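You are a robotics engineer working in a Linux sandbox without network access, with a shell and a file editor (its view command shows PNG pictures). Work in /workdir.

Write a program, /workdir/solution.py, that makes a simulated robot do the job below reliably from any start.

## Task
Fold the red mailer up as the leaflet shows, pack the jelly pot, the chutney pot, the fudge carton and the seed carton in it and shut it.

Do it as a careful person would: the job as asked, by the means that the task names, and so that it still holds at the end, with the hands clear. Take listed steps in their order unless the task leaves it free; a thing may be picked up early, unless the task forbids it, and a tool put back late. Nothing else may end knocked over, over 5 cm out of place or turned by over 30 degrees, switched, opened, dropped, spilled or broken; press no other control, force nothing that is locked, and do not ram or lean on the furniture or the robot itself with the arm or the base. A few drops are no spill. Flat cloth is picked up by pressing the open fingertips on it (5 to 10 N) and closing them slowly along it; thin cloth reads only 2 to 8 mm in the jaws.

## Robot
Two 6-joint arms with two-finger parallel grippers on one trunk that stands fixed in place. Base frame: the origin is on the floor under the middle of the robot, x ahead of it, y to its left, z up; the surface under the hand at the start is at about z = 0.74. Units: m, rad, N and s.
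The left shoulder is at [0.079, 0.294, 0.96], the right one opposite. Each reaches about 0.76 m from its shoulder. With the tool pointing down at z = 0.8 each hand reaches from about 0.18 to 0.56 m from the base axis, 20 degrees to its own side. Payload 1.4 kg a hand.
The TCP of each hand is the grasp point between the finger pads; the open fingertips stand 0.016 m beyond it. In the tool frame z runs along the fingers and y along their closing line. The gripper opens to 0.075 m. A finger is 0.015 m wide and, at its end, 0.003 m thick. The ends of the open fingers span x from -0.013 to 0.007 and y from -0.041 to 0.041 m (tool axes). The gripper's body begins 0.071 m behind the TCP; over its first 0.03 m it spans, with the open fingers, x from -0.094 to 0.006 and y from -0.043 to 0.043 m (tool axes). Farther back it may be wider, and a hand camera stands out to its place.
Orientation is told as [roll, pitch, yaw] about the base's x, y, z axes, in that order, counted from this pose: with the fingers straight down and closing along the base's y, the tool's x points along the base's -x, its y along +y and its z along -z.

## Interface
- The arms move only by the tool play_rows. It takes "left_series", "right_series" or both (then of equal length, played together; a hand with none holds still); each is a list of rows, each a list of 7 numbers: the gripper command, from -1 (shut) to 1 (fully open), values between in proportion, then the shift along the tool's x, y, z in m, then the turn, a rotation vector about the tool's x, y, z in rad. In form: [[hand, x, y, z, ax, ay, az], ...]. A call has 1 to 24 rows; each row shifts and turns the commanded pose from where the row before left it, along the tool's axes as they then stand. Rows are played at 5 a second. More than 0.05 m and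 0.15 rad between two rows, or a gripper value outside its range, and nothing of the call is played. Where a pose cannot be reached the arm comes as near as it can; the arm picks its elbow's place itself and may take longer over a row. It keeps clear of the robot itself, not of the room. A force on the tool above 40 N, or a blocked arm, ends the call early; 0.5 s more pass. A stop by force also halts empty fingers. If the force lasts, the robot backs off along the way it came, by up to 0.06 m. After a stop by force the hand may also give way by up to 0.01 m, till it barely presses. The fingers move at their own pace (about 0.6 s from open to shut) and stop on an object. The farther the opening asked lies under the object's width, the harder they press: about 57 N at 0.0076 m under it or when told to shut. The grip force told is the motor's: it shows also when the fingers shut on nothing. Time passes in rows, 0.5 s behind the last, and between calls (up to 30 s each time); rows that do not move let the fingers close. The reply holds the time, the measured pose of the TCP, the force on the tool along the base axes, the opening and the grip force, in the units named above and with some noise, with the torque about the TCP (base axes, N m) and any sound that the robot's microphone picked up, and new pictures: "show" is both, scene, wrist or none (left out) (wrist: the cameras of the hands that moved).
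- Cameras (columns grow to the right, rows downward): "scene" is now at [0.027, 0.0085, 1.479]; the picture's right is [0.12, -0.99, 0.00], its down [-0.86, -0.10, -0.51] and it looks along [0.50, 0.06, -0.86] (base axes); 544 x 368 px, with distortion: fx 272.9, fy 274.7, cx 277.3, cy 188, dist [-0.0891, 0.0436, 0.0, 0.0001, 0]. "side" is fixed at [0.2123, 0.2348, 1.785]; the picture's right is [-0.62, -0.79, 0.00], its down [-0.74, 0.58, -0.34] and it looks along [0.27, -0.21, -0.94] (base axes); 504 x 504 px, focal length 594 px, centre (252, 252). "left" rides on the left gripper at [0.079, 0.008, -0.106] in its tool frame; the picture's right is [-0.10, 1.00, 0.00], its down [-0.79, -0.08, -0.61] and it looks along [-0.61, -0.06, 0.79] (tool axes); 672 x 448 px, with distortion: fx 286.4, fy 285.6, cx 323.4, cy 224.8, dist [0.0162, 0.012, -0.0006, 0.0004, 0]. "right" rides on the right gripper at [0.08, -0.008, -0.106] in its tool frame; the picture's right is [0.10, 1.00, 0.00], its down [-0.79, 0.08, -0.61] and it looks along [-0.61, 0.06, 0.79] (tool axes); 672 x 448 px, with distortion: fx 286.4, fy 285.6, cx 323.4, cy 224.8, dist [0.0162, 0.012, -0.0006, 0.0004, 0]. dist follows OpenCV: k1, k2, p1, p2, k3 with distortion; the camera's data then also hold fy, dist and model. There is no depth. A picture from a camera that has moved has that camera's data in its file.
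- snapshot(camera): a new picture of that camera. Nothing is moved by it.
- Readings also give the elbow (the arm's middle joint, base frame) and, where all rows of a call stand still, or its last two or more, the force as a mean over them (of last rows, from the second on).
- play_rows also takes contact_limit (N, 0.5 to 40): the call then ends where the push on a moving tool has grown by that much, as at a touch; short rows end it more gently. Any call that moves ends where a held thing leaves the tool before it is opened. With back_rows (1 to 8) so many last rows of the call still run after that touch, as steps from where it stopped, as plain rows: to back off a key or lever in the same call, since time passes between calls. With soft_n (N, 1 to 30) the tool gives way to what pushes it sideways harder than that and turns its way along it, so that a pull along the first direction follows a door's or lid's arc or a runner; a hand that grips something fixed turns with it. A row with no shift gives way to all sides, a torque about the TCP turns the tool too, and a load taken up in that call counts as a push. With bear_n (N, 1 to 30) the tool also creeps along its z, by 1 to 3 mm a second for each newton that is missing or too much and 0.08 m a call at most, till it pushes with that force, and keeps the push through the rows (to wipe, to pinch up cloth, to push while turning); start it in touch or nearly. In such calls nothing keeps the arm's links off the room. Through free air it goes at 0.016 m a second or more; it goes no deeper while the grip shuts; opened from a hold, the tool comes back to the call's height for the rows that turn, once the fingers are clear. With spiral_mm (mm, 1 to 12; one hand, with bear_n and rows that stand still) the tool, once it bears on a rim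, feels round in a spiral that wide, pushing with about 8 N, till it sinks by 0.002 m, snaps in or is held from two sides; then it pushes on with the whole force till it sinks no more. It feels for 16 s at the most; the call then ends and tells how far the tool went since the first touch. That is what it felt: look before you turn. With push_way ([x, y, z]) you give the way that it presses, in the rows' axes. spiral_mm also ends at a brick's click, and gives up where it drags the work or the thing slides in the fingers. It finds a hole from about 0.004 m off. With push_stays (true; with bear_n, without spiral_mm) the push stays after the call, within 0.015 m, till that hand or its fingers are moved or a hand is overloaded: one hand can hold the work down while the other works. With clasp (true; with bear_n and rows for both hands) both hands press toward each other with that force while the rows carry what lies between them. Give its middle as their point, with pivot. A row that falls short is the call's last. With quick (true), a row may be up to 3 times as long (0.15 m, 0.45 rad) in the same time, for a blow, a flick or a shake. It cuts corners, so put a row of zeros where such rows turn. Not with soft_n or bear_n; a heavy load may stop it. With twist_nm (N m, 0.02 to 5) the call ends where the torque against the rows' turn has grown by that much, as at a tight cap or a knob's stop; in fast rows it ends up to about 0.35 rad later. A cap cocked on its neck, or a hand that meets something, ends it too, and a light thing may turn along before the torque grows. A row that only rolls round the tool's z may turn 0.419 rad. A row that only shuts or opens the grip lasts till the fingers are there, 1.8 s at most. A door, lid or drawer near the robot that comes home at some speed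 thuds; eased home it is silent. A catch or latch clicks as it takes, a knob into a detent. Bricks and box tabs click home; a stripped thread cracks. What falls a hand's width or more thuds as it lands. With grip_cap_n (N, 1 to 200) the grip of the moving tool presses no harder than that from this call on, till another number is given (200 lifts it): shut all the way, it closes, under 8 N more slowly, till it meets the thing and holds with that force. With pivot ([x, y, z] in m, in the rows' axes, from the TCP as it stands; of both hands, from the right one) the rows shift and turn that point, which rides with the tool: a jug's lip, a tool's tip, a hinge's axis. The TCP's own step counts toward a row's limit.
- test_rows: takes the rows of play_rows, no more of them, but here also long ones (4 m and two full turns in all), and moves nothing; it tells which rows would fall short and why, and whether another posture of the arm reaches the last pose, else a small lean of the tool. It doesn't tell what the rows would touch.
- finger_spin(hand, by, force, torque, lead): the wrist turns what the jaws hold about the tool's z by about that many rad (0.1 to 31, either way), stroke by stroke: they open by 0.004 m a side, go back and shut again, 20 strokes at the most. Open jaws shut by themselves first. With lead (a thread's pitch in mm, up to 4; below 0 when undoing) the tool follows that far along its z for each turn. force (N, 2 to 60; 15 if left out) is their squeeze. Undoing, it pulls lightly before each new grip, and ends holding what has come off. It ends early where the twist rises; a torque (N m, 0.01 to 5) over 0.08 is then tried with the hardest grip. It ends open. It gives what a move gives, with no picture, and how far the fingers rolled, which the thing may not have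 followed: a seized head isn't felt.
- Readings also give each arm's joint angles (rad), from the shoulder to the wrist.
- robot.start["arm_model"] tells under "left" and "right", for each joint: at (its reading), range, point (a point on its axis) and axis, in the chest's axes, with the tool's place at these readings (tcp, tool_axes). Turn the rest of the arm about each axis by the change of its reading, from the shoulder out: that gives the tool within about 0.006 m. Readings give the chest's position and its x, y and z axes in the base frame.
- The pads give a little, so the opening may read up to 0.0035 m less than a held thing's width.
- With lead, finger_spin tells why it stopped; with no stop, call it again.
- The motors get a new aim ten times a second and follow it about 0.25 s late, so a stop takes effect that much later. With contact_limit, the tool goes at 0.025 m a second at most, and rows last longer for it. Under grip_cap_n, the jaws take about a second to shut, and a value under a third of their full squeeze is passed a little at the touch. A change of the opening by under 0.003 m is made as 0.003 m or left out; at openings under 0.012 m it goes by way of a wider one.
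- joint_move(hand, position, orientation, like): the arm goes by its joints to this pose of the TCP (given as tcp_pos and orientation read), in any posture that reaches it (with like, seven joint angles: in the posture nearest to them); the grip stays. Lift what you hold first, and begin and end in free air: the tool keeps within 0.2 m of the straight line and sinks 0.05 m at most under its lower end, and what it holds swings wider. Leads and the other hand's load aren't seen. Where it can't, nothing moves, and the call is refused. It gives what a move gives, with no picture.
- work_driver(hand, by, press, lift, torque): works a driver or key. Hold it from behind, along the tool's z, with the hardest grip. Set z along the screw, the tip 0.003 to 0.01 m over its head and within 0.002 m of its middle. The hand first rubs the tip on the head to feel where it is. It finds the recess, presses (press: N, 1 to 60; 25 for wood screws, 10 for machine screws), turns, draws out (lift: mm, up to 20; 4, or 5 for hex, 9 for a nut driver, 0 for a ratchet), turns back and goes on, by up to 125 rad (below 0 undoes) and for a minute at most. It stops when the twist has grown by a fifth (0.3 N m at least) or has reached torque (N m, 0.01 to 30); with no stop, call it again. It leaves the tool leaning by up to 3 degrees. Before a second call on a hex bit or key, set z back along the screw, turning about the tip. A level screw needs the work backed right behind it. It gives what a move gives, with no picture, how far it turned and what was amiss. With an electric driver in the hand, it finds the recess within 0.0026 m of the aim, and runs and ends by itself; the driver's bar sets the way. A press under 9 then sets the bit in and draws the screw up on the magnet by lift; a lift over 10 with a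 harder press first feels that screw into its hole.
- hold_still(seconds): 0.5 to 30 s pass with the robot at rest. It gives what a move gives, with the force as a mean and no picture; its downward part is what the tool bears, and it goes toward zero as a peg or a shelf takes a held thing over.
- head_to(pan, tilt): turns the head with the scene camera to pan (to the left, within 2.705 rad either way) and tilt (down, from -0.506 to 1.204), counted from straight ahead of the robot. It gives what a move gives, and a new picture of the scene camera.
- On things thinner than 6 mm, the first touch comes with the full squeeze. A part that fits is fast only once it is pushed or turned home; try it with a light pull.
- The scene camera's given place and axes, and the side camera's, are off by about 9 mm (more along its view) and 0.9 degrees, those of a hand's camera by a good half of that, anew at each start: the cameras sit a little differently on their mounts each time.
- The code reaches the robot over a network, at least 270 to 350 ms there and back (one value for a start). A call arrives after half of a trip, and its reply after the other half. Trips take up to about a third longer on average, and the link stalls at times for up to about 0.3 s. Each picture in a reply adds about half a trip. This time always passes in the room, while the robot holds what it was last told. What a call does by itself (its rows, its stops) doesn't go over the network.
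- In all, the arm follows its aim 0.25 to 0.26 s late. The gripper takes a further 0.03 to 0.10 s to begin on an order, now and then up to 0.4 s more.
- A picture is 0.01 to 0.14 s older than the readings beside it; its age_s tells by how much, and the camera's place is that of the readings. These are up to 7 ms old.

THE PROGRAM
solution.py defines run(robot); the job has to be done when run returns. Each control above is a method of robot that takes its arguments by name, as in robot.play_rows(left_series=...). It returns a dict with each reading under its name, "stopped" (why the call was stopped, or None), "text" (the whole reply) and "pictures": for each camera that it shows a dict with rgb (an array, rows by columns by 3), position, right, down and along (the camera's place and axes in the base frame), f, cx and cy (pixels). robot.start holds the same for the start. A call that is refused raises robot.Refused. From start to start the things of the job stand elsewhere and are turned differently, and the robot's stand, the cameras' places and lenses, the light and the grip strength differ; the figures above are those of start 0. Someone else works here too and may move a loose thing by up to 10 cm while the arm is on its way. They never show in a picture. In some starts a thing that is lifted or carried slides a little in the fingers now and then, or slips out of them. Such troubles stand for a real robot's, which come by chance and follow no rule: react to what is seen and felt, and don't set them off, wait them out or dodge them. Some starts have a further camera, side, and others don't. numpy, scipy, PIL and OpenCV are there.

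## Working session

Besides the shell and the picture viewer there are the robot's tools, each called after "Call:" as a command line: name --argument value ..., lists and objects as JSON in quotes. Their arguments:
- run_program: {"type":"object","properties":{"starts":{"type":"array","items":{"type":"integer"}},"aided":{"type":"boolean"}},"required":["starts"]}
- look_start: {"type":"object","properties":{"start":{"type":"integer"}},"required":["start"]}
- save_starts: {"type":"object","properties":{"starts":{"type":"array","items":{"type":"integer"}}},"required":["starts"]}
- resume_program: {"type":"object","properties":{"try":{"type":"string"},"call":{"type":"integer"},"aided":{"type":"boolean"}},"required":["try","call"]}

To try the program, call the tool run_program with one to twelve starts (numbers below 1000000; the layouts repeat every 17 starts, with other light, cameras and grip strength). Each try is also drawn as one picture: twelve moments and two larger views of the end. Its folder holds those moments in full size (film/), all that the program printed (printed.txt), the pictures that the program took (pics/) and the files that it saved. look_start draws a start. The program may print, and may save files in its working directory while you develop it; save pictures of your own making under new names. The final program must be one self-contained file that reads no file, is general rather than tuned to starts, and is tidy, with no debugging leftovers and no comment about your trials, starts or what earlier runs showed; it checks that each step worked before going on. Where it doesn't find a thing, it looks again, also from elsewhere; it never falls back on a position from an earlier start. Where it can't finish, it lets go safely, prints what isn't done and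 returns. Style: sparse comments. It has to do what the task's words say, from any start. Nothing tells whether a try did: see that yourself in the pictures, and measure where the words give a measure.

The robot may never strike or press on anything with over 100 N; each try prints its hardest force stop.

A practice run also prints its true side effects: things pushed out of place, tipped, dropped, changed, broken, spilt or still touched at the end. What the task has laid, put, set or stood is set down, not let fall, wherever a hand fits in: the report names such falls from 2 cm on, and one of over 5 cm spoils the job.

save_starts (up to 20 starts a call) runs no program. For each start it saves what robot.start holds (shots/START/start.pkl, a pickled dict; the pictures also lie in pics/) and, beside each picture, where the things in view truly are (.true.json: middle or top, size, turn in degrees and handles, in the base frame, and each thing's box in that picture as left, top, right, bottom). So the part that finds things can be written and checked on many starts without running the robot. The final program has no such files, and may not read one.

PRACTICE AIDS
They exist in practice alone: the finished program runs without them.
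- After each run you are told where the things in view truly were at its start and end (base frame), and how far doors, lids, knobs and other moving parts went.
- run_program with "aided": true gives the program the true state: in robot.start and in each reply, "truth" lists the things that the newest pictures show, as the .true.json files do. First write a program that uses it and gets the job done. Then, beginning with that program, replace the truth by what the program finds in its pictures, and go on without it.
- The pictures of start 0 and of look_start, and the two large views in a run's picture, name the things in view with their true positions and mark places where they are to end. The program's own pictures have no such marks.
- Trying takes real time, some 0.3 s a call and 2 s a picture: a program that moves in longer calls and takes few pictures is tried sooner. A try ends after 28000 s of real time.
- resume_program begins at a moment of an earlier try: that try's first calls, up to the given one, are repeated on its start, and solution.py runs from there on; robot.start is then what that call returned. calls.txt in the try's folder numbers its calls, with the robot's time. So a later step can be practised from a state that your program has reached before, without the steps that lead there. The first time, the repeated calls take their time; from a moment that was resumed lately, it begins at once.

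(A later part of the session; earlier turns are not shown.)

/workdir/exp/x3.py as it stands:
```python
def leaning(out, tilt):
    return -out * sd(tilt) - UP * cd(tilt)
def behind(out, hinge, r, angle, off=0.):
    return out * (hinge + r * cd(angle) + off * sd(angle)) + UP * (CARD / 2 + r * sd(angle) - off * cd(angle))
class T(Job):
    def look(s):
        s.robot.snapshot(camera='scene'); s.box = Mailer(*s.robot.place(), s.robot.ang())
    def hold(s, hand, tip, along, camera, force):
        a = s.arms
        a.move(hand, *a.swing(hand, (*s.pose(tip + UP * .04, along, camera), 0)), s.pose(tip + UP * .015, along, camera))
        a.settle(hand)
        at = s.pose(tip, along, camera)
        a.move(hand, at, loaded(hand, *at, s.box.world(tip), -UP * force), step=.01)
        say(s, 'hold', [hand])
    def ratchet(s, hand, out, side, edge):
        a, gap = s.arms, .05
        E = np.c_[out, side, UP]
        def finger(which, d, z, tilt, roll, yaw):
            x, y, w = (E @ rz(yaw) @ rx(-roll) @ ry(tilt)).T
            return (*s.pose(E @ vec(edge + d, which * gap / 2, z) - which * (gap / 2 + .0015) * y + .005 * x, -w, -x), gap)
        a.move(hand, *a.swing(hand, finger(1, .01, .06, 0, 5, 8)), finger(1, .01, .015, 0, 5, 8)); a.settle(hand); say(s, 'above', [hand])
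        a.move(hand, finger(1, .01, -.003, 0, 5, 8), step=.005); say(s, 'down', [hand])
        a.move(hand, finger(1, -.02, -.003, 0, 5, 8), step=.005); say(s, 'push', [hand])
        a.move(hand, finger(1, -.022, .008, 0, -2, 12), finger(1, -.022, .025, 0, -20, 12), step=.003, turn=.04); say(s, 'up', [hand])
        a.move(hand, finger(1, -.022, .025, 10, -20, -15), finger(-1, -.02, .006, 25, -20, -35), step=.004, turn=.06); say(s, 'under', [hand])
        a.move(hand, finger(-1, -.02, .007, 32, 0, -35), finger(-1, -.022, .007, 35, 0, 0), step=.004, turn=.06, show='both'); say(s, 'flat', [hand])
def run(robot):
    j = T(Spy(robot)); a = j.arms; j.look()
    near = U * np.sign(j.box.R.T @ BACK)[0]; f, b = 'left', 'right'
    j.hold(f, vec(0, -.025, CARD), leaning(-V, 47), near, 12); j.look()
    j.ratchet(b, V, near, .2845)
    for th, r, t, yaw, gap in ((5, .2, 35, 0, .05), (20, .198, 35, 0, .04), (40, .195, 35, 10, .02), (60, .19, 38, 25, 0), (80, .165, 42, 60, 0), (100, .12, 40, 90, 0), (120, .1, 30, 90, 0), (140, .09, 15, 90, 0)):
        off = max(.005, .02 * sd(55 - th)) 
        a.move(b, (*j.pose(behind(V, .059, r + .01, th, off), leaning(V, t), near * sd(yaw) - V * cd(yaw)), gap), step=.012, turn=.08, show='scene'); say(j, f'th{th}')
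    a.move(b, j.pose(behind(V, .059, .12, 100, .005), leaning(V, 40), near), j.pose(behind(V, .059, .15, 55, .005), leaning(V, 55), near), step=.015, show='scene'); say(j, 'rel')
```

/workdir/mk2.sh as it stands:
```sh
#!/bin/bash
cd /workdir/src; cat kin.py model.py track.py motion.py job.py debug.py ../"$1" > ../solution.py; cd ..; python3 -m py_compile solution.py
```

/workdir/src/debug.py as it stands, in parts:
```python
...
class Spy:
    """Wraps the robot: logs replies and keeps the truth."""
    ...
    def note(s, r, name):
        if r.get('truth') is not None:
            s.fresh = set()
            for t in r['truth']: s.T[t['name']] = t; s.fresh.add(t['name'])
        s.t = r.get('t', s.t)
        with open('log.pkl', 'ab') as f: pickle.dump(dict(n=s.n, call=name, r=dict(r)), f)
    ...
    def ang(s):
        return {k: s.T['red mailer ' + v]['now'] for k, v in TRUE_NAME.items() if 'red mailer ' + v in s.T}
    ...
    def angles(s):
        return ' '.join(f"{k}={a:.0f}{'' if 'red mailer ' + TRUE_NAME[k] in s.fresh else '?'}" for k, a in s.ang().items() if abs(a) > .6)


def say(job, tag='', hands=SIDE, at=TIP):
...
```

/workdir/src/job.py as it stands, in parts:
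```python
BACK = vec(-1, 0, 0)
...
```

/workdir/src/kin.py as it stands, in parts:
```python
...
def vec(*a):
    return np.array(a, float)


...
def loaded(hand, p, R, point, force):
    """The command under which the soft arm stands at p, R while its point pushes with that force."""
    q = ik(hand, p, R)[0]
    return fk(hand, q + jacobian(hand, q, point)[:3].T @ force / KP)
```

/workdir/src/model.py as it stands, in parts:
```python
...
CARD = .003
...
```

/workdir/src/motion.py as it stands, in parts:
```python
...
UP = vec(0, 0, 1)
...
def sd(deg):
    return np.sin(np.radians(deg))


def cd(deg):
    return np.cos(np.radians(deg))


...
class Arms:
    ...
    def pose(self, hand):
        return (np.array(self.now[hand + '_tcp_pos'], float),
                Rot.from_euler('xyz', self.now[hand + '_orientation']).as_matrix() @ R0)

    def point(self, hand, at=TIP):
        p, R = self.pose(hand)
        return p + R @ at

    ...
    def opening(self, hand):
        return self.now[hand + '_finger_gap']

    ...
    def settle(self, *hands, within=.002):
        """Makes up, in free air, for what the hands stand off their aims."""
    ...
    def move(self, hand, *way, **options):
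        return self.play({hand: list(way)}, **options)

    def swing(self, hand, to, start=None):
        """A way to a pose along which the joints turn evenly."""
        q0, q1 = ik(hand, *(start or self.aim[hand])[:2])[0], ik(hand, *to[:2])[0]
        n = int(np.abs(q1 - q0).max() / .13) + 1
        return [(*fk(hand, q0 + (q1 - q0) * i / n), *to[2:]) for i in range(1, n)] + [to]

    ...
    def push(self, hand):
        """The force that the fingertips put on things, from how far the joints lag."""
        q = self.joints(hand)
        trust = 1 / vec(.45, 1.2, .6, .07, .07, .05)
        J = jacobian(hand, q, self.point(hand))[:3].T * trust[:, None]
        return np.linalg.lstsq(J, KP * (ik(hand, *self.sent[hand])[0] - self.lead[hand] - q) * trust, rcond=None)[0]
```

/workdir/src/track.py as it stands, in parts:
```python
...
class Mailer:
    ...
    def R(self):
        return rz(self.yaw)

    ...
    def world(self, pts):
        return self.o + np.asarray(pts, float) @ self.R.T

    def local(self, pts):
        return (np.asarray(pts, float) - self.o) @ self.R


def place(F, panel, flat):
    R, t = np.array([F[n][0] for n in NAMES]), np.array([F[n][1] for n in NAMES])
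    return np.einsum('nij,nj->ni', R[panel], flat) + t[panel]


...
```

Call:
resume_program --try "runs/022_start9" --call 18 --aided true

```text
start 9: the program ran to its end; ended at 100 s after 23 calls; force stops 0; side effects: gift mailer is still touched; picture: runs/024_start9/film.png
truly, at the start (base frame, m): red mailer middle [0.377, -0.114, 0.741], turned -80.0 degrees; jelly pot middle [0.328, 0.328, 0.756], turned -15.0 degrees; red mailer inside top [0.381, -0.114, 0.743], turned -80.0 degrees; chutney pot middle [0.538, 0.393, 0.756], turned 62.0 degrees; fudge carton middle [0.326, -0.467, 0.75], turned 87.0 degrees; seed carton middle [0.398, -0.538, 0.749], turned -38.0 degrees; red mailer left front ear middle [0.27, -0.005, 0.741], turned to -0.0 degrees (shut 90.0, open 0.0); red mailer left wall top middle [0.349, 0.048, 0.741], turned to 0.0 degrees (shut 90.0, open 0.0); red mailer left inner wall middle [0.343, 0.079, 0.741], turned to 0.0 degrees (shut 90.0, open 0.0); red mailer left outer wall middle [0.354, 0.016, 0.741], turned to -0.0 degrees (shut 90.0, open 0.0); red mailer front wall middle [0.291, -0.13, 0.741], turned to 0.0 degrees (shut 90.0, open 0.0); red mailer left back ear middle [0.441, 0.025, 0.741], turned to 0.0 degrees (shut 90.0, open 0.0); red mailer right front ear middle [0.314, -0.253, 0.741], turned to -0.0 degrees (shut 90.0, open 0.0); red mailer right outer wall middle [0.4, -0.245, 0.741], turned to -0.0 degrees (shut 90.0, open 0.0); red mailer right wall top middle [0.406, -0.277, 0.741], turned to 0.0 degrees (shut 90.0, open 0.0); red mailer right inner wall middle [0.412, -0.308, 0.741], turned to 0.0 degrees (shut 90.0, open 0.0)
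truly, at the end (base frame, m): red mailer middle [0.392, 0.02, 0.741], turned -176.0 degrees; jelly pot middle [0.328, 0.328, 0.756], turned -15.0 degrees; red mailer inside top [0.393, 0.016, 0.743], turned -176.0 degrees; chutney pot middle [0.538, 0.393, 0.756], turned 62.0 degrees; fudge carton middle [0.326, -0.467, 0.75], turned 87.0 degrees; seed carton middle [0.398, -0.538, 0.749], turned -38.0 degrees; red mailer front wall middle [0.387, 0.108, 0.742], turned to 0.2 degrees (shut 90.0, open 0.0); red mailer back wall middle [0.398, -0.068, 0.741], turned to -0.0 degrees (shut 90.0, open 0.0); red mailer right outer wall middle [0.26, 0.012, 0.742], turned to 0.4 degrees (shut 90.0, open 0.0); red mailer lid middle [0.403, -0.154, 0.742], turned to -0.0 degrees (shut 90.0, open 0.0); red mailer right front ear middle [0.261, 0.099, 0.742], turned to 0.2 degrees (shut 90.0, open 0.0); red mailer left outer wall middle [0.525, 0.028, 0.741], turned to 0.0 degrees (shut 90.0, open 0.0); red mailer left front ear middle [0.513, 0.114, 0.742], turned to 0.1 degrees (shut 90.0, open 0.0); red mailer tuck flap middle [0.408, -0.237, 0.742], turned to -0.0 degrees (shut 90.0, open 0.0); red mailer right wall top middle [0.228, 0.01, 0.742], turned to 0.2 degrees (shut 90.0, open 0.0); red mailer left wall top middle [0.557, 0.03, 0.742], turned to 0.2 degrees (shut 90.0, open 0.0)
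truly, parts that move: red mailer left front ear turns from 90 (shut) to 0 (open) degrees: -0 at the start, -0 to 0.1 on the way, 0.1 at the end; red mailer left wall top turns from 90 (shut) to 0 (open) degrees: 0 at the start, 0 to 0.2 on the way, 0.2 at the end; red mailer left inner wall turns from 90 (shut) to 0 (open) degrees: 0 at the start, 0 to 0 on the way, 0 at the end; red mailer left outer wall turns from 90 (shut) to 0 (open) degrees: -0 at the start, -0 to -0 on the way, 0 at the end; red mailer front wall turns from 90 (shut) to 0 (open) degrees: 0 at the start, 0 to 0.2 on the way, 0.2 at the end; red mailer left back ear turns from 90 (shut) to 0 (open) degrees: 0 at the start, 0 to 0.4 on the way, 0.3 at the end; red mailer right front ear turns from 90 (shut) to 0 (open) degrees: -0 at the start, -0 to 0.2 on the way, 0.2 at the end; red mailer right outer wall turns from 90 (shut) to 0 (open) degrees: -0 at the start, -0 to 0.4 on the way, 0.4 at the end
#5 hold l[ -2 -28  -1] F[  0.1   0.5 -10.7] g0 | M[0 0 1] y0 t0 | 
#9 above r[  0 303  16] F[0.2 0.1 0.9] g50 | M[0 0 1] y0 t0 | 
#10 down r[  0 303  -1] F[-0.  -0.1 -0.2] g50 | M[0 0 1] y0 t0 | 
#11 push r[ -2 292   0] F[-1.1 -4.  -3.3] g50 | M[0 0 1] y0 t0 | 
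#12 up r[  4 292  13] F[-0.7 -4.   1.6] g50 | M[0 0 1] y0 t0 | back=3 lid=3
#13 under r[ -9 298  11] F[ 0.2 -3.   0.1] g50 | M[ 0 -3  1] y1 t0 | back=1 lid=1
#14 flat r[  3 266   3] F[-0.3 -0.1 -0.2] g50 | M[ 0 -3  1] y1 t0 | 
#15 th5 l[ -2 -29  -1] F[  0.2   1.  -11.3] g0 r[  3 267   3] F[0.4 1.4 1.4] g50 | M[ 0 -3  1] y1 t0 | 
#16 th20 l[ -2 -29  -1] F[  0.2   1.  -11.3] g0 r[  4 257  59] F[-0.6  0.  -0.2] g39 | M[ 0 -3  1] y1 t0 | 
#17 th40 l[ -2 -29  -1] F[  0.2   1.  -11.3] g0 r[ -1 219 128] F[0.  0.5 0.6] g20 | M[ 0 -3  1] y1 t0 | 
#18 th60 l[ -2 -29  -1] F[  0.2   1.  -11.3] g0 r[  1 163 171] F[0.1 0.7 0.7] g0 | M[ 0 -3  1] y1 t0 | 
#19 th80 l[ -2 -29  -1] F[  0.2   1.  -11.3] g0 r[  1  93 171] F[0.  1.  0.7] g0 | M[ 0 -3  1] y1 t0 | 
#20 th100 l[ -2 -29  -1] F[  0.2   1.  -11.3] g0 r[  0  39 130] F[-0.2  0.3 -0.1] g0 | M[ 0 -3  1] y1 t0 | 
#21 th120 l[ -2 -29  -1] F[  0.2   1.  -11.3] g0 r[ 0  8 99] F[0.  0.3 0.5] g0 | M[ 0 -3  1] y1 t0 | 
#22 th140 l[ -2 -29  -1] F[  0.2   1.  -11.3] g0 r[ -1 -15  70] F[0.1 0.2 0.4] g0 | M[ 0 -3  1] y1 t0 | 
#23 rel l[ -2 -29  -1] F[  0.3   0.9 -11.3] g0 r[  1 150 122] F[-0.2 -0.1  0.3] g0 | M[ 0 -3  1] y1 t0 |
```

```bash
cd /workdir && python3 - <<'EOF'
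s=open('src/debug.py').read()
s+='''

def fingers(job, hand, tag=''):
    a, m, s = job.arms, job.box, job.robot
    g = a.opening(hand) / 2 + .0015
    print(f'#{s.n} {tag}', *[np.round(m.local(a.point(hand, vec(.005, k * g, .016))) * 1e3).astype(int) for k in (1, -1)], 'F', np.round(m.R.T @ a.push(hand), 1),
          {k: v for k, v in s.ang().items() if abs(v) > .4}, np.round(m.local(vec(*s.T['red mailer']['centre'])) * 1e3).astype(int))
'''
open('src/debug.py','w').write(s)
s=open('exp/x3.py').read()
a=s.index("        a.move(hand, finger(1, -.022, .025, 10"); b=s.index("def run")
s=s[:a]+'''        fingers(s, hand, 'up')
        for t, y in ((4, 4), (8, -4), (12, -12), (18, -20), (25, -28)):
            a.move(hand, finger(1 if y > 0 else -1, -.022, .025 if y > 0 else .008, t, -20, y), step=.004, turn=.06, show='both'); fingers(s, hand, f'y{y}')
'''+'''def run(robot):
    j = T(Spy(robot)); a = j.arms; j.look()
    near = U * np.sign(j.box.R.T @ BACK)[0]; f, b = 'left', 'right'
    j.hold(f, vec(0, -.025, CARD), leaning(-V, 47), near, 12); j.look()
    j.ratchet(b, V, near, .2845)
'''
open('exp/x4.py','w').write(s)
EOF
./mk2.sh exp/x4.py
```

```text
(no output)
```

Call:
resume_program --try "runs/022_start9" --call 18 --aided true

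```text
start 9: the program ran to its end; ended at 80 s after 17 calls; force stops 0; side effects: gift mailer is still touched; picture: runs/025_start9/film.png
truly, at the start (base frame, m): red mailer middle [0.377, -0.114, 0.741], turned -80.0 degrees; jelly pot middle [0.328, 0.328, 0.756], turned -15.0 degrees; red mailer inside top [0.381, -0.114, 0.743], turned -80.0 degrees; chutney pot middle [0.538, 0.393, 0.756], turned 62.0 degrees; fudge carton middle [0.326, -0.467, 0.75], turned 87.0 degrees; seed carton middle [0.398, -0.538, 0.749], turned -38.0 degrees; red mailer left front ear middle [0.27, -0.005, 0.741], turned to -0.0 degrees (shut 90.0, open 0.0); red mailer left wall top middle [0.349, 0.048, 0.741], turned to 0.0 degrees (shut 90.0, open 0.0); red mailer left inner wall middle [0.343, 0.079, 0.741], turned to 0.0 degrees (shut 90.0, open 0.0); red mailer left outer wall middle [0.354, 0.016, 0.741], turned to -0.0 degrees (shut 90.0, open 0.0); red mailer front wall middle [0.291, -0.13, 0.741], turned to 0.0 degrees (shut 90.0, open 0.0); red mailer left back ear middle [0.441, 0.025, 0.741], turned to 0.0 degrees (shut 90.0, open 0.0); red mailer right front ear middle [0.314, -0.253, 0.741], turned to -0.0 degrees (shut 90.0, open 0.0); red mailer right outer wall middle [0.4, -0.245, 0.741], turned to -0.0 degrees (shut 90.0, open 0.0); red mailer right wall top middle [0.406, -0.277, 0.741], turned to 0.0 degrees (shut 90.0, open 0.0); red mailer right inner wall middle [0.412, -0.308, 0.741], turned to 0.0 degrees (shut 90.0, open 0.0)
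truly, at the end (base frame, m): red mailer middle [0.392, 0.017, 0.741], turned -177.0 degrees; jelly pot middle [0.328, 0.328, 0.756], turned -15.0 degrees; red mailer inside top [0.392, 0.013, 0.743], turned -177.0 degrees; chutney pot middle [0.538, 0.393, 0.756], turned 62.0 degrees; fudge carton middle [0.326, -0.467, 0.75], turned 87.0 degrees; seed carton middle [0.398, -0.538, 0.749], turned -38.0 degrees; red mailer tuck flap middle [0.405, -0.24, 0.742], turned to 0.1 degrees (shut 90.0, open 0.0); red mailer front wall middle [0.387, 0.105, 0.742], turned to 0.1 degrees (shut 90.0, open 0.0); red mailer lid middle [0.401, -0.157, 0.742], turned to -0.1 degrees (shut 90.0, open 0.0); red mailer back wall middle [0.396, -0.071, 0.742], turned to 0.0 degrees (shut 90.0, open 0.0); red mailer right outer wall middle [0.26, 0.01, 0.741], turned to 0.0 degrees (shut 90.0, open 0.0); red mailer right front ear middle [0.262, 0.097, 0.742], turned to 0.1 degrees (shut 90.0, open 0.0); red mailer left outer wall middle [0.524, 0.024, 0.742], turned to 0.0 degrees (shut 90.0, open 0.0); red mailer left front ear middle [0.513, 0.11, 0.742], turned to 0.1 degrees (shut 90.0, open 0.0); red mailer left lid wing middle [0.514, -0.152, 0.742], turned to 0.4 degrees (shut 90.0, open 0.0); red mailer right wall top middle [0.227, 0.009, 0.742], turned to 0.2 degrees (shut 90.0, open 0.0)
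truly, parts that move: red mailer left front ear turns from 90 (shut) to 0 (open) degrees: -0 at the start, -0 to 0.1 on the way, 0.1 at the end; red mailer left wall top turns from 90 (shut) to 0 (open) degrees: 0 at the start, 0 to 0.2 on the way, 0.2 at the end; red mailer left inner wall turns from 90 (shut) to 0 (open) degrees: 0 at the start, 0 to 0 on the way, 0 at the end; red mailer left outer wall turns from 90 (shut) to 0 (open) degrees: -0 at the start, -0 to 0.1 on the way, 0 at the end; red mailer front wall turns from 90 (shut) to 0 (open) degrees: 0 at the start, 0 to 0.1 on the way, 0.1 at the end; red mailer left back ear turns from 90 (shut) to 0 (open) degrees: 0 at the start, 0 to 0.4 on the way, 0.4 at the end; red mailer right front ear turns from 90 (shut) to 0 (open) degrees: -0 at the start, -0 to 0.1 on the way, 0.1 at the end; red mailer right outer wall turns from 90 (shut) to 0 (open) degrees: -0 at the start, -0 to -0 on the way, 0 at the end
#5 hold l[ -4 -29  -1] F[-0.   0.5 -9.7] g0 | M[0 0 1] y0 t0 | 
#9 above r[  0 303  17] F[0.3 0.2 0.9] g50 | M[0 0 1] y0 t0 | 
#10 down r[  0 303  -1] F[0.1 0.1 0. ] g50 | M[0 0 1] y0 t0 | 
#11 push r[ -2 293   0] F[-1.1 -4.  -4. ] g50 | M[0 0 1] y0 t0 | 
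#12 up r[  3 292  13] F[-0.5 -3.8  1.3] g50 | M[0 0 1] y0 t0 | back=3 lid=3
#12 up [-22 293   4] [ 27 282  21] F [-0.5 -3.8  1.3] {'back': 3.3, 'lid': 3.2} [0 0 1]
#13 y4 [-25 275   5] [ 24 271  23] F [ 0.2 -1.9 -0.8] {} [0 0 1]
#14 y-4 [-25 263   9] [ 25 266  27] F [ 0.1  0.1 -0.2] {} [0 0 1]
#15 y-12 [-25 262   9] [ 24 272  27] F [-0.2  0.5  0.7] {} [0 0 1]
#16 y-20 [-26 262   9] [ 21 279  27] F [0.  0.4 0.5] {} [0 0 1]
#17 y-28 [-25 262   8] [ 18 286  25] F [ 0.2 -0.  -0. ] {} [0 0 1]
```

```bash
cd /workdir
python3 - <<'EOF'
s=open('exp/x3.py').read()
a=s.index("    def ratchet"); 
s=s[:a]+'''def run(robot):
    j = T(Spy(robot)); a = j.arms; j.look()
    near = U * np.sign(j.box.R.T @ BACK)[0]; f, b = 'left', 'right'
    j.hold(f, vec(0, -.025, CARD), leaning(-V, 47), near, 14); j.look()
    def edge():
        A = j.robot.ang(); return round(225 * sd(A['back']) + 167 * sd(A['lid']) + 52 * sd(A['tuck']))
    for kind, t in (('closed', 8), ('closed', 18), ('closed', 28), ('pad', 10), ('pad', 20), ('pad', 32), ('pad', 44), ('x', 0), ('x', 10), ('x', 20)):
        j.box = Mailer(*j.robot.place())
        gap = .07 if kind == 'pad' else 0
        def at(d, z, F=0.):
            al = leaning(V, t); tip = V * (.2845 + d) + UP * z
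            inward = -V * cd(t) + UP * sd(t)
            p = j.pose(tip + inward * gap / 2 - (.005 * inward if kind == 'x' else 0), al, -V if kind == 'x' else near)
            return p + (gap,)
        a.move(b, *a.swing(b, at(.012, .03)), at(.012, .012)); a.settle(b)
        a.move(b, at(.012, -.004), step=.005); o = ''
        a.move(b, at(-.02, -.004), step=.005); o += f'push {np.round(j.box.R.T @ a.push(b), 1)} '
        for d, z in ((-.02, .012), (-.021, .03), (-.024, .05)):
            a.move(b, at(d, z), step=.004); o += f'z{j.box.local(a.point(b))[2] * 1e3 - gap * 500 * sd(t):.0f}->{edge()} '
        a.now = robot.hold_still(seconds=2); j.robot.note(a.now, ''); o += f'wait {edge()} '
        a.move(b, at(-.012, .05), step=.003); o += f'ease {edge()} {np.round(j.box.R.T @ a.push(b), 1)} '
        a.move(b, at(-.012, .015), at(.015, .012), step=.006); o += f'rest {edge()}'
        print(kind, t, o, j.robot.angles())
'''
open('exp/x5.py','w').write(s)
EOF
./mk2.sh exp/x5.py
```

```text
(no output)
```

Call:
resume_program --try "runs/022_start9" --call 18 --aided true

```text
start 9: the program ran to its end; ended at 260 s after 108 calls; force stops 0; side effects: gift mailer is still touched; picture: runs/026_start9/film.png
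truly, at the start (base frame, m): red mailer middle [0.377, -0.114, 0.741], turned -80.0 degrees; jelly pot middle [0.328, 0.328, 0.756], turned -15.0 degrees; red mailer inside top [0.381, -0.114, 0.743], turned -80.0 degrees; chutney pot middle [0.538, 0.393, 0.756], turned 62.0 degrees; fudge carton middle [0.326, -0.467, 0.75], turned 87.0 degrees; seed carton middle [0.398, -0.538, 0.749], turned -38.0 degrees; red mailer left front ear middle [0.27, -0.005, 0.741], turned to -0.0 degrees (shut 90.0, open 0.0); red mailer left wall top middle [0.349, 0.048, 0.741], turned to 0.0 degrees (shut 90.0, open 0.0); red mailer left inner wall middle [0.343, 0.079, 0.741], turned to 0.0 degrees (shut 90.0, open 0.0); red mailer left outer wall middle [0.354, 0.016, 0.741], turned to -0.0 degrees (shut 90.0, open 0.0); red mailer front wall middle [0.291, -0.13, 0.741], turned to 0.0 degrees (shut 90.0, open 0.0); red mailer left back ear middle [0.441, 0.025, 0.741], turned to 0.0 degrees (shut 90.0, open 0.0); red mailer right front ear middle [0.314, -0.253, 0.741], turned to -0.0 degrees (shut 90.0, open 0.0); red mailer right outer wall middle [0.4, -0.245, 0.741], turned to -0.0 degrees (shut 90.0, open 0.0); red mailer right wall top middle [0.406, -0.277, 0.741], turned to 0.0 degrees (shut 90.0, open 0.0); red mailer right inner wall middle [0.412, -0.308, 0.741], turned to 0.0 degrees (shut 90.0, open 0.0)
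truly, at the end (base frame, m): red mailer middle [0.392, 0.017, 0.741], turned -177.0 degrees; jelly pot middle [0.328, 0.328, 0.756], turned -15.0 degrees; red mailer inside top [0.392, 0.013, 0.743], turned -177.0 degrees; chutney pot middle [0.538, 0.393, 0.756], turned 62.0 degrees; fudge carton middle [0.326, -0.467, 0.75], turned 87.0 degrees; seed carton middle [0.398, -0.538, 0.749], turned -38.0 degrees; red mailer front wall middle [0.387, 0.105, 0.742], turned to 0.1 degrees (shut 90.0, open 0.0); red mailer tuck flap middle [0.405, -0.24, 0.742], turned to -0.0 degrees (shut 90.0, open 0.0); red mailer back wall middle [0.397, -0.071, 0.742], turned to 0.0 degrees (shut 90.0, open 0.0); red mailer right outer wall middle [0.26, 0.01, 0.741], turned to 0.0 degrees (shut 90.0, open 0.0); red mailer right front ear middle [0.262, 0.097, 0.742], turned to 0.1 degrees (shut 90.0, open 0.0); red mailer left outer wall middle [0.524, 0.024, 0.741], turned to 0.0 degrees (shut 90.0, open 0.0); red mailer left front ear middle [0.513, 0.11, 0.742], turned to 0.1 degrees (shut 90.0, open 0.0); red mailer lid middle [0.401, -0.157, 0.742], turned to -0.0 degrees (shut 90.0, open 0.0); red mailer right wall top middle [0.227, 0.009, 0.742], turned to 0.2 degrees (shut 90.0, open 0.0); red mailer left wall top middle [0.557, 0.026, 0.742], turned to 0.1 degrees (shut 90.0, open 0.0)
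truly, parts that move: red mailer left front ear turns from 90 (shut) to 0 (open) degrees: -0 at the start, -0 to 0.1 on the way, 0.1 at the end; red mailer left wall top turns from 90 (shut) to 0 (open) degrees: 0 at the start, 0 to 0.2 on the way, 0.1 at the end; red mailer left inner wall turns from 90 (shut) to 0 (open) degrees: 0 at the start, 0 to 0 on the way, 0 at the end; red mailer left outer wall turns from 90 (shut) to 0 (open) degrees: -0 at the start, -0 to 0.1 on the way, 0 at the end; red mailer front wall turns from 90 (shut) to 0 (open) degrees: 0 at the start, 0 to 0.1 on the way, 0.1 at the end; red mailer left back ear turns from 90 (shut) to 0 (open) degrees: 0 at the start, 0 to 0.4 on the way, 0.4 at the end; red mailer right front ear turns from 90 (shut) to 0 (open) degrees: -0 at the start, -0 to 0.1 on the way, 0.1 at the end; red mailer right outer wall turns from 90 (shut) to 0 (open) degrees: -0 at the start, -0 to -0 on the way, 0 at the end
#5 hold l[ -3 -30  -1] F[ -0.1   0.6 -11.6] g0 | M[0 0 1] y0 t0 | 
closed 8 push [-0.  -3.3 -3.1] z9->9 z27->28 z47->47 wait 48 ease 1 [-0.2 -0.   1.2] rest 1 tuck=1
closed 18 push [ 0.1 -4.1 -3.8] z7->9 z26->28 z45->47 wait 47 ease 1 [-0.  -0.4  1.8] rest 1 tuck=1
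closed 28 push [ 0.2 -4.2 -3.7] z4->6 z28->1 z46->1 wait 1 ease 1 [0.1 0.3 1.4] rest 1 tuck=1
pad 10 push [ 0.2 -3.6 -4.6] z11->13 z27->28 z49->50 wait 51 ease 51 [ 0.4 -1.4 -0.4] rest 1 tuck=1
pad 20 push [ 0.2 -3.8 -3.6] z9->12 z25->28 z45->48 wait 49 ease 50 [ 0.2 -1.1  1. ] rest 1 tuck=1
pad 32 push [ 0.2 -5.3 -6. ] z8->10 z24->27 z44->46 wait 47 ease 3 [ 0.2 -0.9 -0.7] rest 3 tuck=1
pad 44 push [ 0.5 -4.3 -4.1] z8->21 z26->40 z46->59 wait 59 ease 55 [ 0.1 -0.1  0.4] rest 1 tuck=1
x 0 push [-0.7 -3.8 -4.2] z11->13 z28->30 z50->2 wait 2 ease 2 [ 0.1 -0.2 -0.1] rest 2 tuck=1
x 10 push [ 0.1 -4.2 -4.6] z11->1 z30->1 z49->1 wait 1 ease 1 [-0.1 -0.1 -0.2] rest 1 tuck=1
x 20 push [-0.5 -4.2 -5.7] z8->0 z28->0 z48->0 wait 0 ease 0 [-0.3 -0.2 -0.7] rest 0
```

```bash
cd /workdir && python3 - <<'EOF'
s=open('exp/x5.py').read()
s=s.replace("(('closed', 8), ('closed', 18), ('closed', 28), ('pad', 10), ('pad', 20), ('pad', 32), ('pad', 44), ('x', 0), ('x', 10), ('x', 20))","(('pad', 44), ('pad', 52), ('pad', 58), ('pad', 38), ('pad', 44))")
s=s.replace("return round(225 * sd(A['back']) + 167 * sd(A['lid']) + 52 * sd(A['tuck']))","return round(225 * sd(A['back']) + 167 * sd(A['lid']) + 52 * sd(A['tuck']), 1)")
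s=s.replace("o = ''","o = f'before {edge()} '")
s=s.replace("o += f'push {np.round(j.box.R.T @ a.push(b), 1)} '","o += f'push {np.round(j.box.R.T @ a.push(b), 1)} v{j.box.local(a.point(b))[1] * 1e3 + gap * 500 * cd(t):.0f} e{edge()} '")
s=s.replace("((-.02, .012), (-.021, .03), (-.024, .05))","((-.02, .004), (-.02, .012), (-.021, .025))")
s=s.replace("""        a.now = robot.hold_still(seconds=2); j.robot.note(a.now, ''); o += f'wait {edge()} '
        a.move(b, at(-.012, .05), step=.003); o += f'ease {edge()} {np.round(j.box.R.T @ a.push(b), 1)} '
""","")
open('exp/x5.py','w').write(s)
EOF
./mk2.sh exp/x5.py
```

```text
(no output)
```

Call:
resume_program --try "runs/022_start9" --call 18 --aided true

```text
start 9: the program ran to its end; ended at 129 s after 50 calls; force stops 0; side effects: gift mailer is still touched; picture: runs/027_start9/film.png
truly, at the start (base frame, m): red mailer middle [0.377, -0.114, 0.741], turned -80.0 degrees; jelly pot middle [0.328, 0.328, 0.756], turned -15.0 degrees; red mailer inside top [0.381, -0.114, 0.743], turned -80.0 degrees; chutney pot middle [0.538, 0.393, 0.756], turned 62.0 degrees; fudge carton middle [0.326, -0.467, 0.75], turned 87.0 degrees; seed carton middle [0.398, -0.538, 0.749], turned -38.0 degrees; red mailer left front ear middle [0.27, -0.005, 0.741], turned to -0.0 degrees (shut 90.0, open 0.0); red mailer left wall top middle [0.349, 0.048, 0.741], turned to 0.0 degrees (shut 90.0, open 0.0); red mailer left inner wall middle [0.343, 0.079, 0.741], turned to 0.0 degrees (shut 90.0, open 0.0); red mailer left outer wall middle [0.354, 0.016, 0.741], turned to -0.0 degrees (shut 90.0, open 0.0); red mailer front wall middle [0.291, -0.13, 0.741], turned to 0.0 degrees (shut 90.0,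 open 0.0); red mailer left back ear middle [0.441, 0.025, 0.741], turned to 0.0 degrees (shut 90.0, open 0.0); red mailer right front ear middle [0.314, -0.253, 0.741], turned to -0.0 degrees (shut 90.0, open 0.0); red mailer right outer wall middle [0.4, -0.245, 0.741], turned to -0.0 degrees (shut 90.0, open 0.0); red mailer right wall top middle [0.406, -0.277, 0.741], turned to 0.0 degrees (shut 90.0, open 0.0); red mailer right inner wall middle [0.412, -0.308, 0.741], turned to 0.0 degrees (shut 90.0, open 0.0)
truly, at the end (base frame, m): red mailer middle [0.392, 0.017, 0.741], turned -177.0 degrees; jelly pot middle [0.328, 0.328, 0.756], turned -15.0 degrees; red mailer inside top [0.392, 0.013, 0.743], turned -177.0 degrees; chutney pot middle [0.538, 0.393, 0.756], turned 62.0 degrees; fudge carton middle [0.326, -0.467, 0.75], turned 87.0 degrees; seed carton middle [0.398, -0.538, 0.749], turned -38.0 degrees; red mailer front wall middle [0.387, 0.105, 0.742], turned to 0.1 degrees (shut 90.0, open 0.0); red mailer tuck flap middle [0.405, -0.24, 0.742], turned to 0.1 degrees (shut 90.0, open 0.0); red mailer lid middle [0.401, -0.157, 0.742], turned to -0.1 degrees (shut 90.0, open 0.0); red mailer back wall middle [0.397, -0.071, 0.742], turned to 0.1 degrees (shut 90.0, open 0.0); red mailer right outer wall middle [0.26, 0.01, 0.741], turned to 0.0 degrees (shut 90.0, open 0.0); red mailer right front ear middle [0.262, 0.097, 0.742], turned to 0.1 degrees (shut 90.0, open 0.0); red mailer left outer wall middle [0.524, 0.024, 0.742], turned to 0.0 degrees (shut 90.0, open 0.0); red mailer left front ear middle [0.513, 0.11, 0.742], turned to 0.1 degrees (shut 90.0, open 0.0); red mailer left lid wing middle [0.514, -0.152, 0.742], turned to 0.4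 degrees (shut 90.0, open 0.0); red mailer right wall top middle [0.227, 0.009, 0.742], turned to 0.2 degrees (shut 90.0, open 0.0)
truly, parts that move: red mailer left front ear turns from 90 (shut) to 0 (open) degrees: -0 at the start, -0 to 0.1 on the way, 0.1 at the end; red mailer left wall top turns from 90 (shut) to 0 (open) degrees: 0 at the start, 0 to 0.2 on the way, 0.2 at the end; red mailer left inner wall turns from 90 (shut) to 0 (open) degrees: 0 at the start, 0 to 0 on the way, 0 at the end; red mailer left outer wall turns from 90 (shut) to 0 (open) degrees: -0 at the start, -0 to 0.1 on the way, 0 at the end; red mailer front wall turns from 90 (shut) to 0 (open) degrees: 0 at the start, 0 to 0.1 on the way, 0.1 at the end; red mailer left back ear turns from 90 (shut) to 0 (open) degrees: 0 at the start, 0 to 0.4 on the way, 0.4 at the end; red mailer right front ear turns from 90 (shut) to 0 (open) degrees: -0 at the start, -0 to 0.1 on the way, 0.1 at the end; red mailer right outer wall turns from 90 (shut) to 0 (open) degrees: -0 at the start, -0 to -0 on the way, 0 at the end
#5 hold l[ -3 -29  -1] F[ -0.2   1.2 -12.5] g0 | M[0 0 1] y0 t0 | 
pad 44 before 0.3 push [-0.2 -6.  -4.9] v279 e0.3 z-2->0.3 z9->0.0 z23->0.0 rest 0.0 
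pad 52 before 0.0 push [ 1.2 -5.9 -4.1] v279 e0.0 z-1->0.0 z8->0.0 z22->0.0 rest 0.0 
pad 58 before 0.0 push [ 0.7 -5.9 -3. ] v278 e0.0 z-1->0.0 z14->0.3 z24->0.0 rest 0.0 
pad 38 before 0.0 push [-0.1 -5.  -4. ] v279 e0.0 z-1->0.0 z11->1.2 z25->1.2 rest 1.2 
pad 44 before 0.9 push [-0.2 -6.2 -5.1] v279 e0.9 z-2->0.9 z3->5.8 z22->0.2 rest 0.2
```

```bash
cd /workdir
python3 - <<'EOF'
s=open('exp/x3.py').read()
a=s.index("    def ratchet"); 
s=s[:a]+'''    def prise(s, hand, out, side, hinge, size, upto, push=.02):
        a, gap = s.arms, .07
        def at(r, angle, dz=0.):
            t = 20 - .8 * angle
            tip = behind(out, hinge, r, angle, CARD / 2) + UP * dz
            return (*s.pose(tip + (UP * sd(t) - out * cd(t)) * gap / 2, leaning(out, t), side), gap)
        a.move(hand, *a.swing(hand, at(size + .012, 0, .04)), at(size + .012, 0, .012)); a.settle(hand)
        a.move(hand, at(size + .012, 0, -.004), at(size - push, 0, -.004), step=.005); say(s, 'push', [hand])
        for angle in np.arange(5, upto + 1, 5):
            a.move(hand, at(size - push, angle), step=.005); say(s, f'a{angle}', [hand])
        a.move(hand, at(size + .025, upto), step=.01); say(s, 'off', [hand])
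def run(robot):
    j = T(Spy(robot)); a = j.arms; j.look()
    near = U * np.sign(j.box.R.T @ BACK)[0]; f, b = 'left', 'right'
    j.hold(f, vec(0, -.025, CARD), leaning(-V, 47), near, 14); j.look()
    j.prise(b, V, near, .059, .2255, 30)
    a.move(b, (*j.pose(behind(V, .059, .26, 0, -.008), leaning(V, 50), near), 0), j.pose(behind(V, .059, .19, 0, -.008), leaning(V, 52), near), step=.015); say(j, 'under', [b])
    for th, r, t in ((15, .185, 55), (35, .17, 55), (55, .15, 55), (75, .12, 52), (100, .1, 42), (120, .09, 30), (130, .085, 25), (140, .08, 15), (150, .08, 15)):
        a.move(b, j.pose(behind(V, .059, r, th, .005), leaning(V, t), near), step=.012, turn=.08, show='scene' if th in (75, 140) else 'none'); say(j, f'th{th}')
    a.move(b, j.pose(behind(V, .059, .1, 100, .005), leaning(V, 40), near), j.pose(behind(V, .059, .14, 55, .005), leaning(V, 55), near), step=.015, show='scene'); say(j, 'rel')
'''
open('exp/x6.py','w').write(s)
EOF
./mk2.sh exp/x6.py
```

```text
(no output)
```

Call:
resume_program --try "runs/022_start9" --call 18 --aided true

```text
start 9: the program ran to its end; ended at 97 s after 27 calls; force stops 0; side effects: gift mailer is still touched; picture: runs/028_start9/film.png
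truly, at the start (base frame, m): red mailer middle [0.377, -0.114, 0.741], turned -80.0 degrees; jelly pot middle [0.328, 0.328, 0.756], turned -15.0 degrees; red mailer inside top [0.381, -0.114, 0.743], turned -80.0 degrees; chutney pot middle [0.538, 0.393, 0.756], turned 62.0 degrees; fudge carton middle [0.326, -0.467, 0.75], turned 87.0 degrees; seed carton middle [0.398, -0.538, 0.749], turned -38.0 degrees; red mailer left front ear middle [0.27, -0.005, 0.741], turned to -0.0 degrees (shut 90.0, open 0.0); red mailer left wall top middle [0.349, 0.048, 0.741], turned to 0.0 degrees (shut 90.0, open 0.0); red mailer left inner wall middle [0.343, 0.079, 0.741], turned to 0.0 degrees (shut 90.0, open 0.0); red mailer left outer wall middle [0.354, 0.016, 0.741], turned to -0.0 degrees (shut 90.0, open 0.0); red mailer front wall middle [0.291, -0.13, 0.741], turned to 0.0 degrees (shut 90.0, open 0.0); red mailer left back ear middle [0.441, 0.025, 0.741], turned to 0.0 degrees (shut 90.0, open 0.0); red mailer right front ear middle [0.314, -0.253, 0.741], turned to -0.0 degrees (shut 90.0, open 0.0); red mailer right outer wall middle [0.4, -0.245, 0.741], turned to -0.0 degrees (shut 90.0, open 0.0); red mailer right wall top middle [0.406, -0.277, 0.741], turned to 0.0 degrees (shut 90.0, open 0.0); red mailer right inner wall middle [0.412, -0.308, 0.741], turned to 0.0 degrees (shut 90.0, open 0.0)
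truly, at the end (base frame, m): red mailer middle [0.392, 0.017, 0.741], turned -177.0 degrees; jelly pot middle [0.328, 0.328, 0.756], turned -15.0 degrees; red mailer inside top [0.392, 0.013, 0.743], turned -177.0 degrees; chutney pot middle [0.538, 0.393, 0.756], turned 62.0 degrees; fudge carton middle [0.326, -0.467, 0.75], turned 87.0 degrees; seed carton middle [0.398, -0.538, 0.749], turned -38.0 degrees; red mailer front wall middle [0.387, 0.105, 0.742], turned to 0.1 degrees (shut 90.0, open 0.0); red mailer back wall middle [0.396, -0.071, 0.741], turned to -0.0 degrees (shut 90.0, open 0.0); red mailer lid middle [0.401, -0.157, 0.742], turned to 0.5 degrees (shut 90.0, open 0.0); red mailer right outer wall middle [0.26, 0.01, 0.741], turned to 0.0 degrees (shut 90.0, open 0.0); red mailer right front ear middle [0.262, 0.097, 0.742], turned to 0.1 degrees (shut 90.0, open 0.0); red mailer left outer wall middle [0.524, 0.024, 0.742], turned to 0.1 degrees (shut 90.0, open 0.0); red mailer left front ear middle [0.513, 0.11, 0.742], turned to 0.1 degrees (shut 90.0, open 0.0); red mailer tuck flap middle [0.405, -0.24, 0.743], turned to 1.0 degrees (shut 90.0, open 0.0); red mailer right wall top middle [0.227, 0.009, 0.742], turned to 0.2 degrees (shut 90.0, open 0.0); red mailer right lid wing middle [0.288, -0.164, 0.742], turned to 0.2 degrees (shut 90.0, open 0.0)
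truly, parts that move: red mailer left front ear turns from 90 (shut) to 0 (open) degrees: -0 at the start, -0 to 0.1 on the way, 0.1 at the end; red mailer left wall top turns from 90 (shut) to 0 (open) degrees: 0 at the start, 0 to 0.2 on the way, 0.2 at the end; red mailer left inner wall turns from 90 (shut) to 0 (open) degrees: 0 at the start, 0 to 0 on the way, 0 at the end; red mailer left outer wall turns from 90 (shut) to 0 (open) degrees: -0 at the start, -0 to 0.1 on the way, 0.1 at the end; red mailer front wall turns from 90 (shut) to 0 (open) degrees: 0 at the start, 0 to 0.1 on the way, 0.1 at the end; red mailer left back ear turns from 90 (shut) to 0 (open) degrees: 0 at the start, 0 to 0.4 on the way, 0.3 at the end; red mailer right front ear turns from 90 (shut) to 0 (open) degrees: -0 at the start, -0 to 0.1 on the way, 0.1 at the end; red mailer right outer wall turns from 90 (shut) to 0 (open) degrees: -0 at the start, -0 to -0 on the way, 0 at the end
#5 hold l[ -3 -29  -1] F[  0.    0.4 -12. ] g0 | M[0 0 1] y0 t0 | 
#9 push r[ -2 247  10] F[-0.1 -3.8 -2.5] g70 | M[0 0 1] y0 t0 | 
#10 a5 r[ -2 246  23] F[ 0.2 -3.2  1.1] g70 | M[0 0 1] y0 t0 | back=2 lid=2
#11 a10 r[ -2 244  39] F[ 0.3 -3.2  1.5] g70 | M[0 0 1] y0 t0 | back=5 lid=5 tuck=1
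#12 a15 r[  0 227  56] F[-0.1 -1.2  2. ] g70 | M[0 0 1] y0 t0 | tuck=1
#13 a20 r[  1 217  74] F[-0.1  0.1  1.1] g70 | M[0 0 1] y0 t0 | tuck=1
#14 a25 r[  1 211  88] F[-0.1 -0.2  0.3] g70 | M[0 0 1] y0 t0 | tuck=1
#15 a30 r[  2 202 102] F[-0.2 -0.   1.4] g70 | M[0 0 1] y0 t0 | tuck=1
#16 off r[  4 241 120] F[-0.4 -0.1  1.6] g70 | M[0 0 1] y0 t0 | tuck=1
#17 under r[  2 249   8] F[-0.5 -0.5 -0.3] g0 | M[0 0 1] y0 t0 | tuck=1
#18 th15 l[ -3 -29  -1] F[  0.1   0.6 -12.3] g0 r[  4 238  41] F[-0.2  1.2  1.4] g0 | M[0 0 1] y0 t0 | tuck=1
#19 th35 l[ -3 -29  -1] F[  0.1   0.6 -12.3] g0 r[  3 199  94] F[0.1 1.9 1.5] g0 | M[0 0 1] y0 t0 | tuck=1
#20 th55 l[ -3 -29  -1] F[  0.1   0.6 -12.3] g0 r[  2 147 120] F[0.3 1.7 1.3] g0 | M[0 0 1] y0 t0 | tuck=1
#21 th75 l[ -3 -29  -1] F[  0.1   0.6 -12.3] g0 r[  2  94 115] F[0.2 1.  0.7] g0 | M[0 0 1] y0 t0 | tuck=1?
#22 th100 l[ -3 -29  -1] F[  0.1   0.6 -12.3] g0 r[  2  46 102] F[-0.1  1.   0.7] g0 | M[0 0 1] y0 t0 | tuck=1?
#23 th120 l[ -3 -29  -1] F[  0.1   0.6 -12.3] g0 r[ 3 16 82] F[-0.2  1.2  2.2] g0 | M[0 0 1] y0 t0 | tuck=1?
#24 th130 l[ -3 -29  -1] F[  0.1   0.6 -12.3] g0 r[ 3  6 70] F[-0.1  1.2  2.4] g0 | M[0 0 1] y0 t0 | tuck=1?
#25 th140 l[ -3 -29  -1] F[  0.1   0.6 -12.3] g0 r[ 2  0 57] F[-0.2  0.6  2.2] g0 | M[0 0 1] y0 t0 | tuck=1?
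#26 th150 l[ -3 -29  -1] F[  0.1   0.6 -12.3] g0 r[ 1 -9 46] F[-0.1  0.   0.8] g0 | M[0 0 1] y0 t0 | tuck=1?
#27 rel l[ -3 -29  -1] F[  0.1   0.5 -12.3] g0 r[  3 141 111] F[-0.   2.1  1.9] g0 | M[0 0 1] y0 t0 | tuck=1
```

```bash
cd /workdir && python3 - <<'EOF'
s=open('exp/x6.py').read()
a=s.index("    def prise"); b=s.index("def run")
s=s[:a]+'''    def prise(s, hand, out, side, hinge, size, upto, force):
        a, gap = s.arms, .07
        def at(r, angle, dz=0., push=0.):
            t = 18 - .6 * angle
            tip = behind(out, hinge, r, angle, CARD / 2) + UP * dz
            pose = s.pose(tip + (UP * sd(t) - out * cd(t)) * gap / 2, leaning(out, t), side)
            return (*loaded(hand, *pose, s.box.world(tip), -push * s.box.R @ (out * cd(angle) + UP * sd(angle))), gap)
        a.move(hand, *a.swing(hand, at(size + .012, 0, .04)), at(size + .012, 0, .012)); a.settle(hand)
        a.move(hand, at(size + .012, 0, -.004), at(size - .012, 0, -.004), at(size - .005, 0, -.004, force), step=.005); say(s, 'push', [hand])
        for angle in np.arange(10, upto + 1, 10):
            a.move(hand, *[at(size - .005, x, 0, force) for x in (angle - 5, angle)], step=.007); say(s, f'a{angle}', [hand])
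        a.move(hand, at(size + .025, upto), step=.01); say(s, 'off', [hand])
'''+s[b:]
s=s.replace(".2255, 30)",".2255, 30, 7)").replace("near, 14)","near, 17)")
s=s.replace("    a.move(b, (*j.pose(behind(V, .059, .26","    if j.robot.ang()['back'] < 2: return\n    a.move(b, (*j.pose(behind(V, .059, .26")
open('exp/x6.py','w').write(s)
EOF
./mk2.sh exp/x6.py
```

```text
(no output)
```

Call:
resume_program --try "runs/022_start9" --call 18 --aided true

```text
start 9: the program ran to its end; ended at 74 s after 14 calls; force stops 0; side effects: gift mailer is still touched; picture: runs/029_start9/film.png
truly, at the start (base frame, m): red mailer middle [0.377, -0.114, 0.741], turned -80.0 degrees; jelly pot middle [0.328, 0.328, 0.756], turned -15.0 degrees; red mailer inside top [0.381, -0.114, 0.743], turned -80.0 degrees; chutney pot middle [0.538, 0.393, 0.756], turned 62.0 degrees; fudge carton middle [0.326, -0.467, 0.75], turned 87.0 degrees; seed carton middle [0.398, -0.538, 0.749], turned -38.0 degrees; red mailer left front ear middle [0.27, -0.005, 0.741], turned to -0.0 degrees (shut 90.0, open 0.0); red mailer left wall top middle [0.349, 0.048, 0.741], turned to 0.0 degrees (shut 90.0, open 0.0); red mailer left inner wall middle [0.343, 0.079, 0.741], turned to 0.0 degrees (shut 90.0, open 0.0); red mailer left outer wall middle [0.354, 0.016, 0.741], turned to -0.0 degrees (shut 90.0, open 0.0); red mailer front wall middle [0.291, -0.13, 0.741], turned to 0.0 degrees (shut 90.0, open 0.0); red mailer left back ear middle [0.441, 0.025, 0.741], turned to 0.0 degrees (shut 90.0, open 0.0); red mailer right front ear middle [0.314, -0.253, 0.741], turned to -0.0 degrees (shut 90.0, open 0.0); red mailer right outer wall middle [0.4, -0.245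, 0.741], turned to -0.0 degrees (shut 90.0, open 0.0); red mailer right wall top middle [0.406, -0.277, 0.741], turned to 0.0 degrees (shut 90.0, open 0.0); red mailer right inner wall middle [0.412, -0.308, 0.741], turned to 0.0 degrees (shut 90.0, open 0.0)
truly, at the end (base frame, m): red mailer middle [0.392, 0.017, 0.741], turned -177.0 degrees; jelly pot middle [0.328, 0.328, 0.756], turned -15.0 degrees; red mailer inside top [0.392, 0.013, 0.743], turned -177.0 degrees; chutney pot middle [0.538, 0.393, 0.756], turned 62.0 degrees; fudge carton middle [0.326, -0.467, 0.75], turned 87.0 degrees; seed carton middle [0.398, -0.538, 0.749], turned -38.0 degrees; red mailer front wall middle [0.387, 0.105, 0.742], turned to 0.2 degrees (shut 90.0, open 0.0); red mailer back wall middle [0.396, -0.071, 0.741], turned to -0.0 degrees (shut 90.0, open 0.0); red mailer right outer wall middle [0.26, 0.01, 0.742], turned to 0.0 degrees (shut 90.0, open 0.0); red mailer right front ear middle [0.262, 0.097, 0.742], turned to 0.1 degrees (shut 90.0, open 0.0); red mailer tuck flap middle [0.405, -0.24, 0.747], turned to 0.4 degrees (shut 90.0, open 0.0); red mailer left outer wall middle [0.524, 0.024, 0.742], turned to 0.1 degrees (shut 90.0, open 0.0); red mailer left front ear middle [0.513, 0.11, 0.742], turned to 0.1 degrees (shut 90.0, open 0.0); red mailer lid middle [0.401, -0.157, 0.744], turned to 2.1 degrees (shut 90.0, open 0.0); red mailer right wall top middle [0.227, 0.009, 0.742], turned to 0.2 degrees (shut 90.0, open 0.0); red mailer left wall top middle [0.557, 0.026, 0.742], turned to 0.2 degrees (shut 90.0, open 0.0)
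truly, parts that move: red mailer left front ear turns from 90 (shut) to 0 (open) degrees: -0 at the start, -0 to 0.1 on the way, 0.1 at the end; red mailer left wall top turns from 90 (shut) to 0 (open) degrees: 0 at the start, 0 to 0.2 on the way, 0.2 at the end; red mailer left inner wall turns from 90 (shut) to 0 (open) degrees: 0 at the start, 0 to 0 on the way, 0 at the end; red mailer left outer wall turns from 90 (shut) to 0 (open) degrees: -0 at the start, -0 to 0.1 on the way, 0.1 at the end; red mailer front wall turns from 90 (shut) to 0 (open) degrees: 0 at the start, 0 to 0.2 on the way, 0.2 at the end; red mailer left back ear turns from 90 (shut) to 0 (open) degrees: 0 at the start, 0 to 0.4 on the way, 0.4 at the end; red mailer right front ear turns from 90 (shut) to 0 (open) degrees: -0 at the start, -0 to 0.1 on the way, 0.1 at the end; red mailer right outer wall turns from 90 (shut) to 0 (open) degrees: -0 at the start, -0 to -0 on the way, 0 at the end
#5 hold l[ -3 -30  -2] F[ -0.1   0.6 -14.8] g0 | M[0 0 1] y0 t0 | 
#10 push r[  1 245  10] F[-0.4 -7.1  2.2] g71 | M[0 0 1] y0 t0 | 
#11 a10 r[  0 242  44] F[ 0.1 -6.8  1.5] g71 | M[0 0 1] y0 t0 | back=4 lid=6 tuck=1
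#12 a20 r[ -1 232  77] F[ 0.2 -6.7 -0. ] g71 | M[0 0 1] y0 t0 | back=9 lid=12 tuck=4
#13 a30 r[  0 186 108] F[-0.2 -1.2  2.2] g70 | M[0 0 1] y0 t0 | lid=2 wingL=1
#14 off r[  1 240 126] F[-0.1  0.1  0.6] g70 | M[0 0 1] y0 t0 | lid=2 wingL=1?
```

```bash
cd /workdir && python3 - <<'EOF'
s=open('exp/x6.py').read()
a=s.index("        a.move(hand, at(size + .012, 0, -.004), at"); b=s.index("def run")
s=s[:a]+'''        a.move(hand, at(size + .012, 0, -.004), at(size - .012, 0, -.004), step=.006); say(s, 'push', [hand])
        a.move(hand, at(size - .005, 0, -.004, force * .8), *[at(size - .005, x, 0, force) for x in np.arange(3, upto + 1, 4)], step=.02); say(s, 'up', [hand])
        a.move(hand, at(size + .025, upto), step=.02); say(s, 'off', [hand])
'''+s[b:]
s=s.replace(".2255, 30, 7)",".2255, 31, 6)").replace("j.robot.ang()['back'] < 2","j.robot.ang()['back'] + j.robot.ang()['lid'] < 3")
open('exp/x6.py','w').write(s)
EOF
./mk2.sh exp/x6.py
```

```text
(no output)
```

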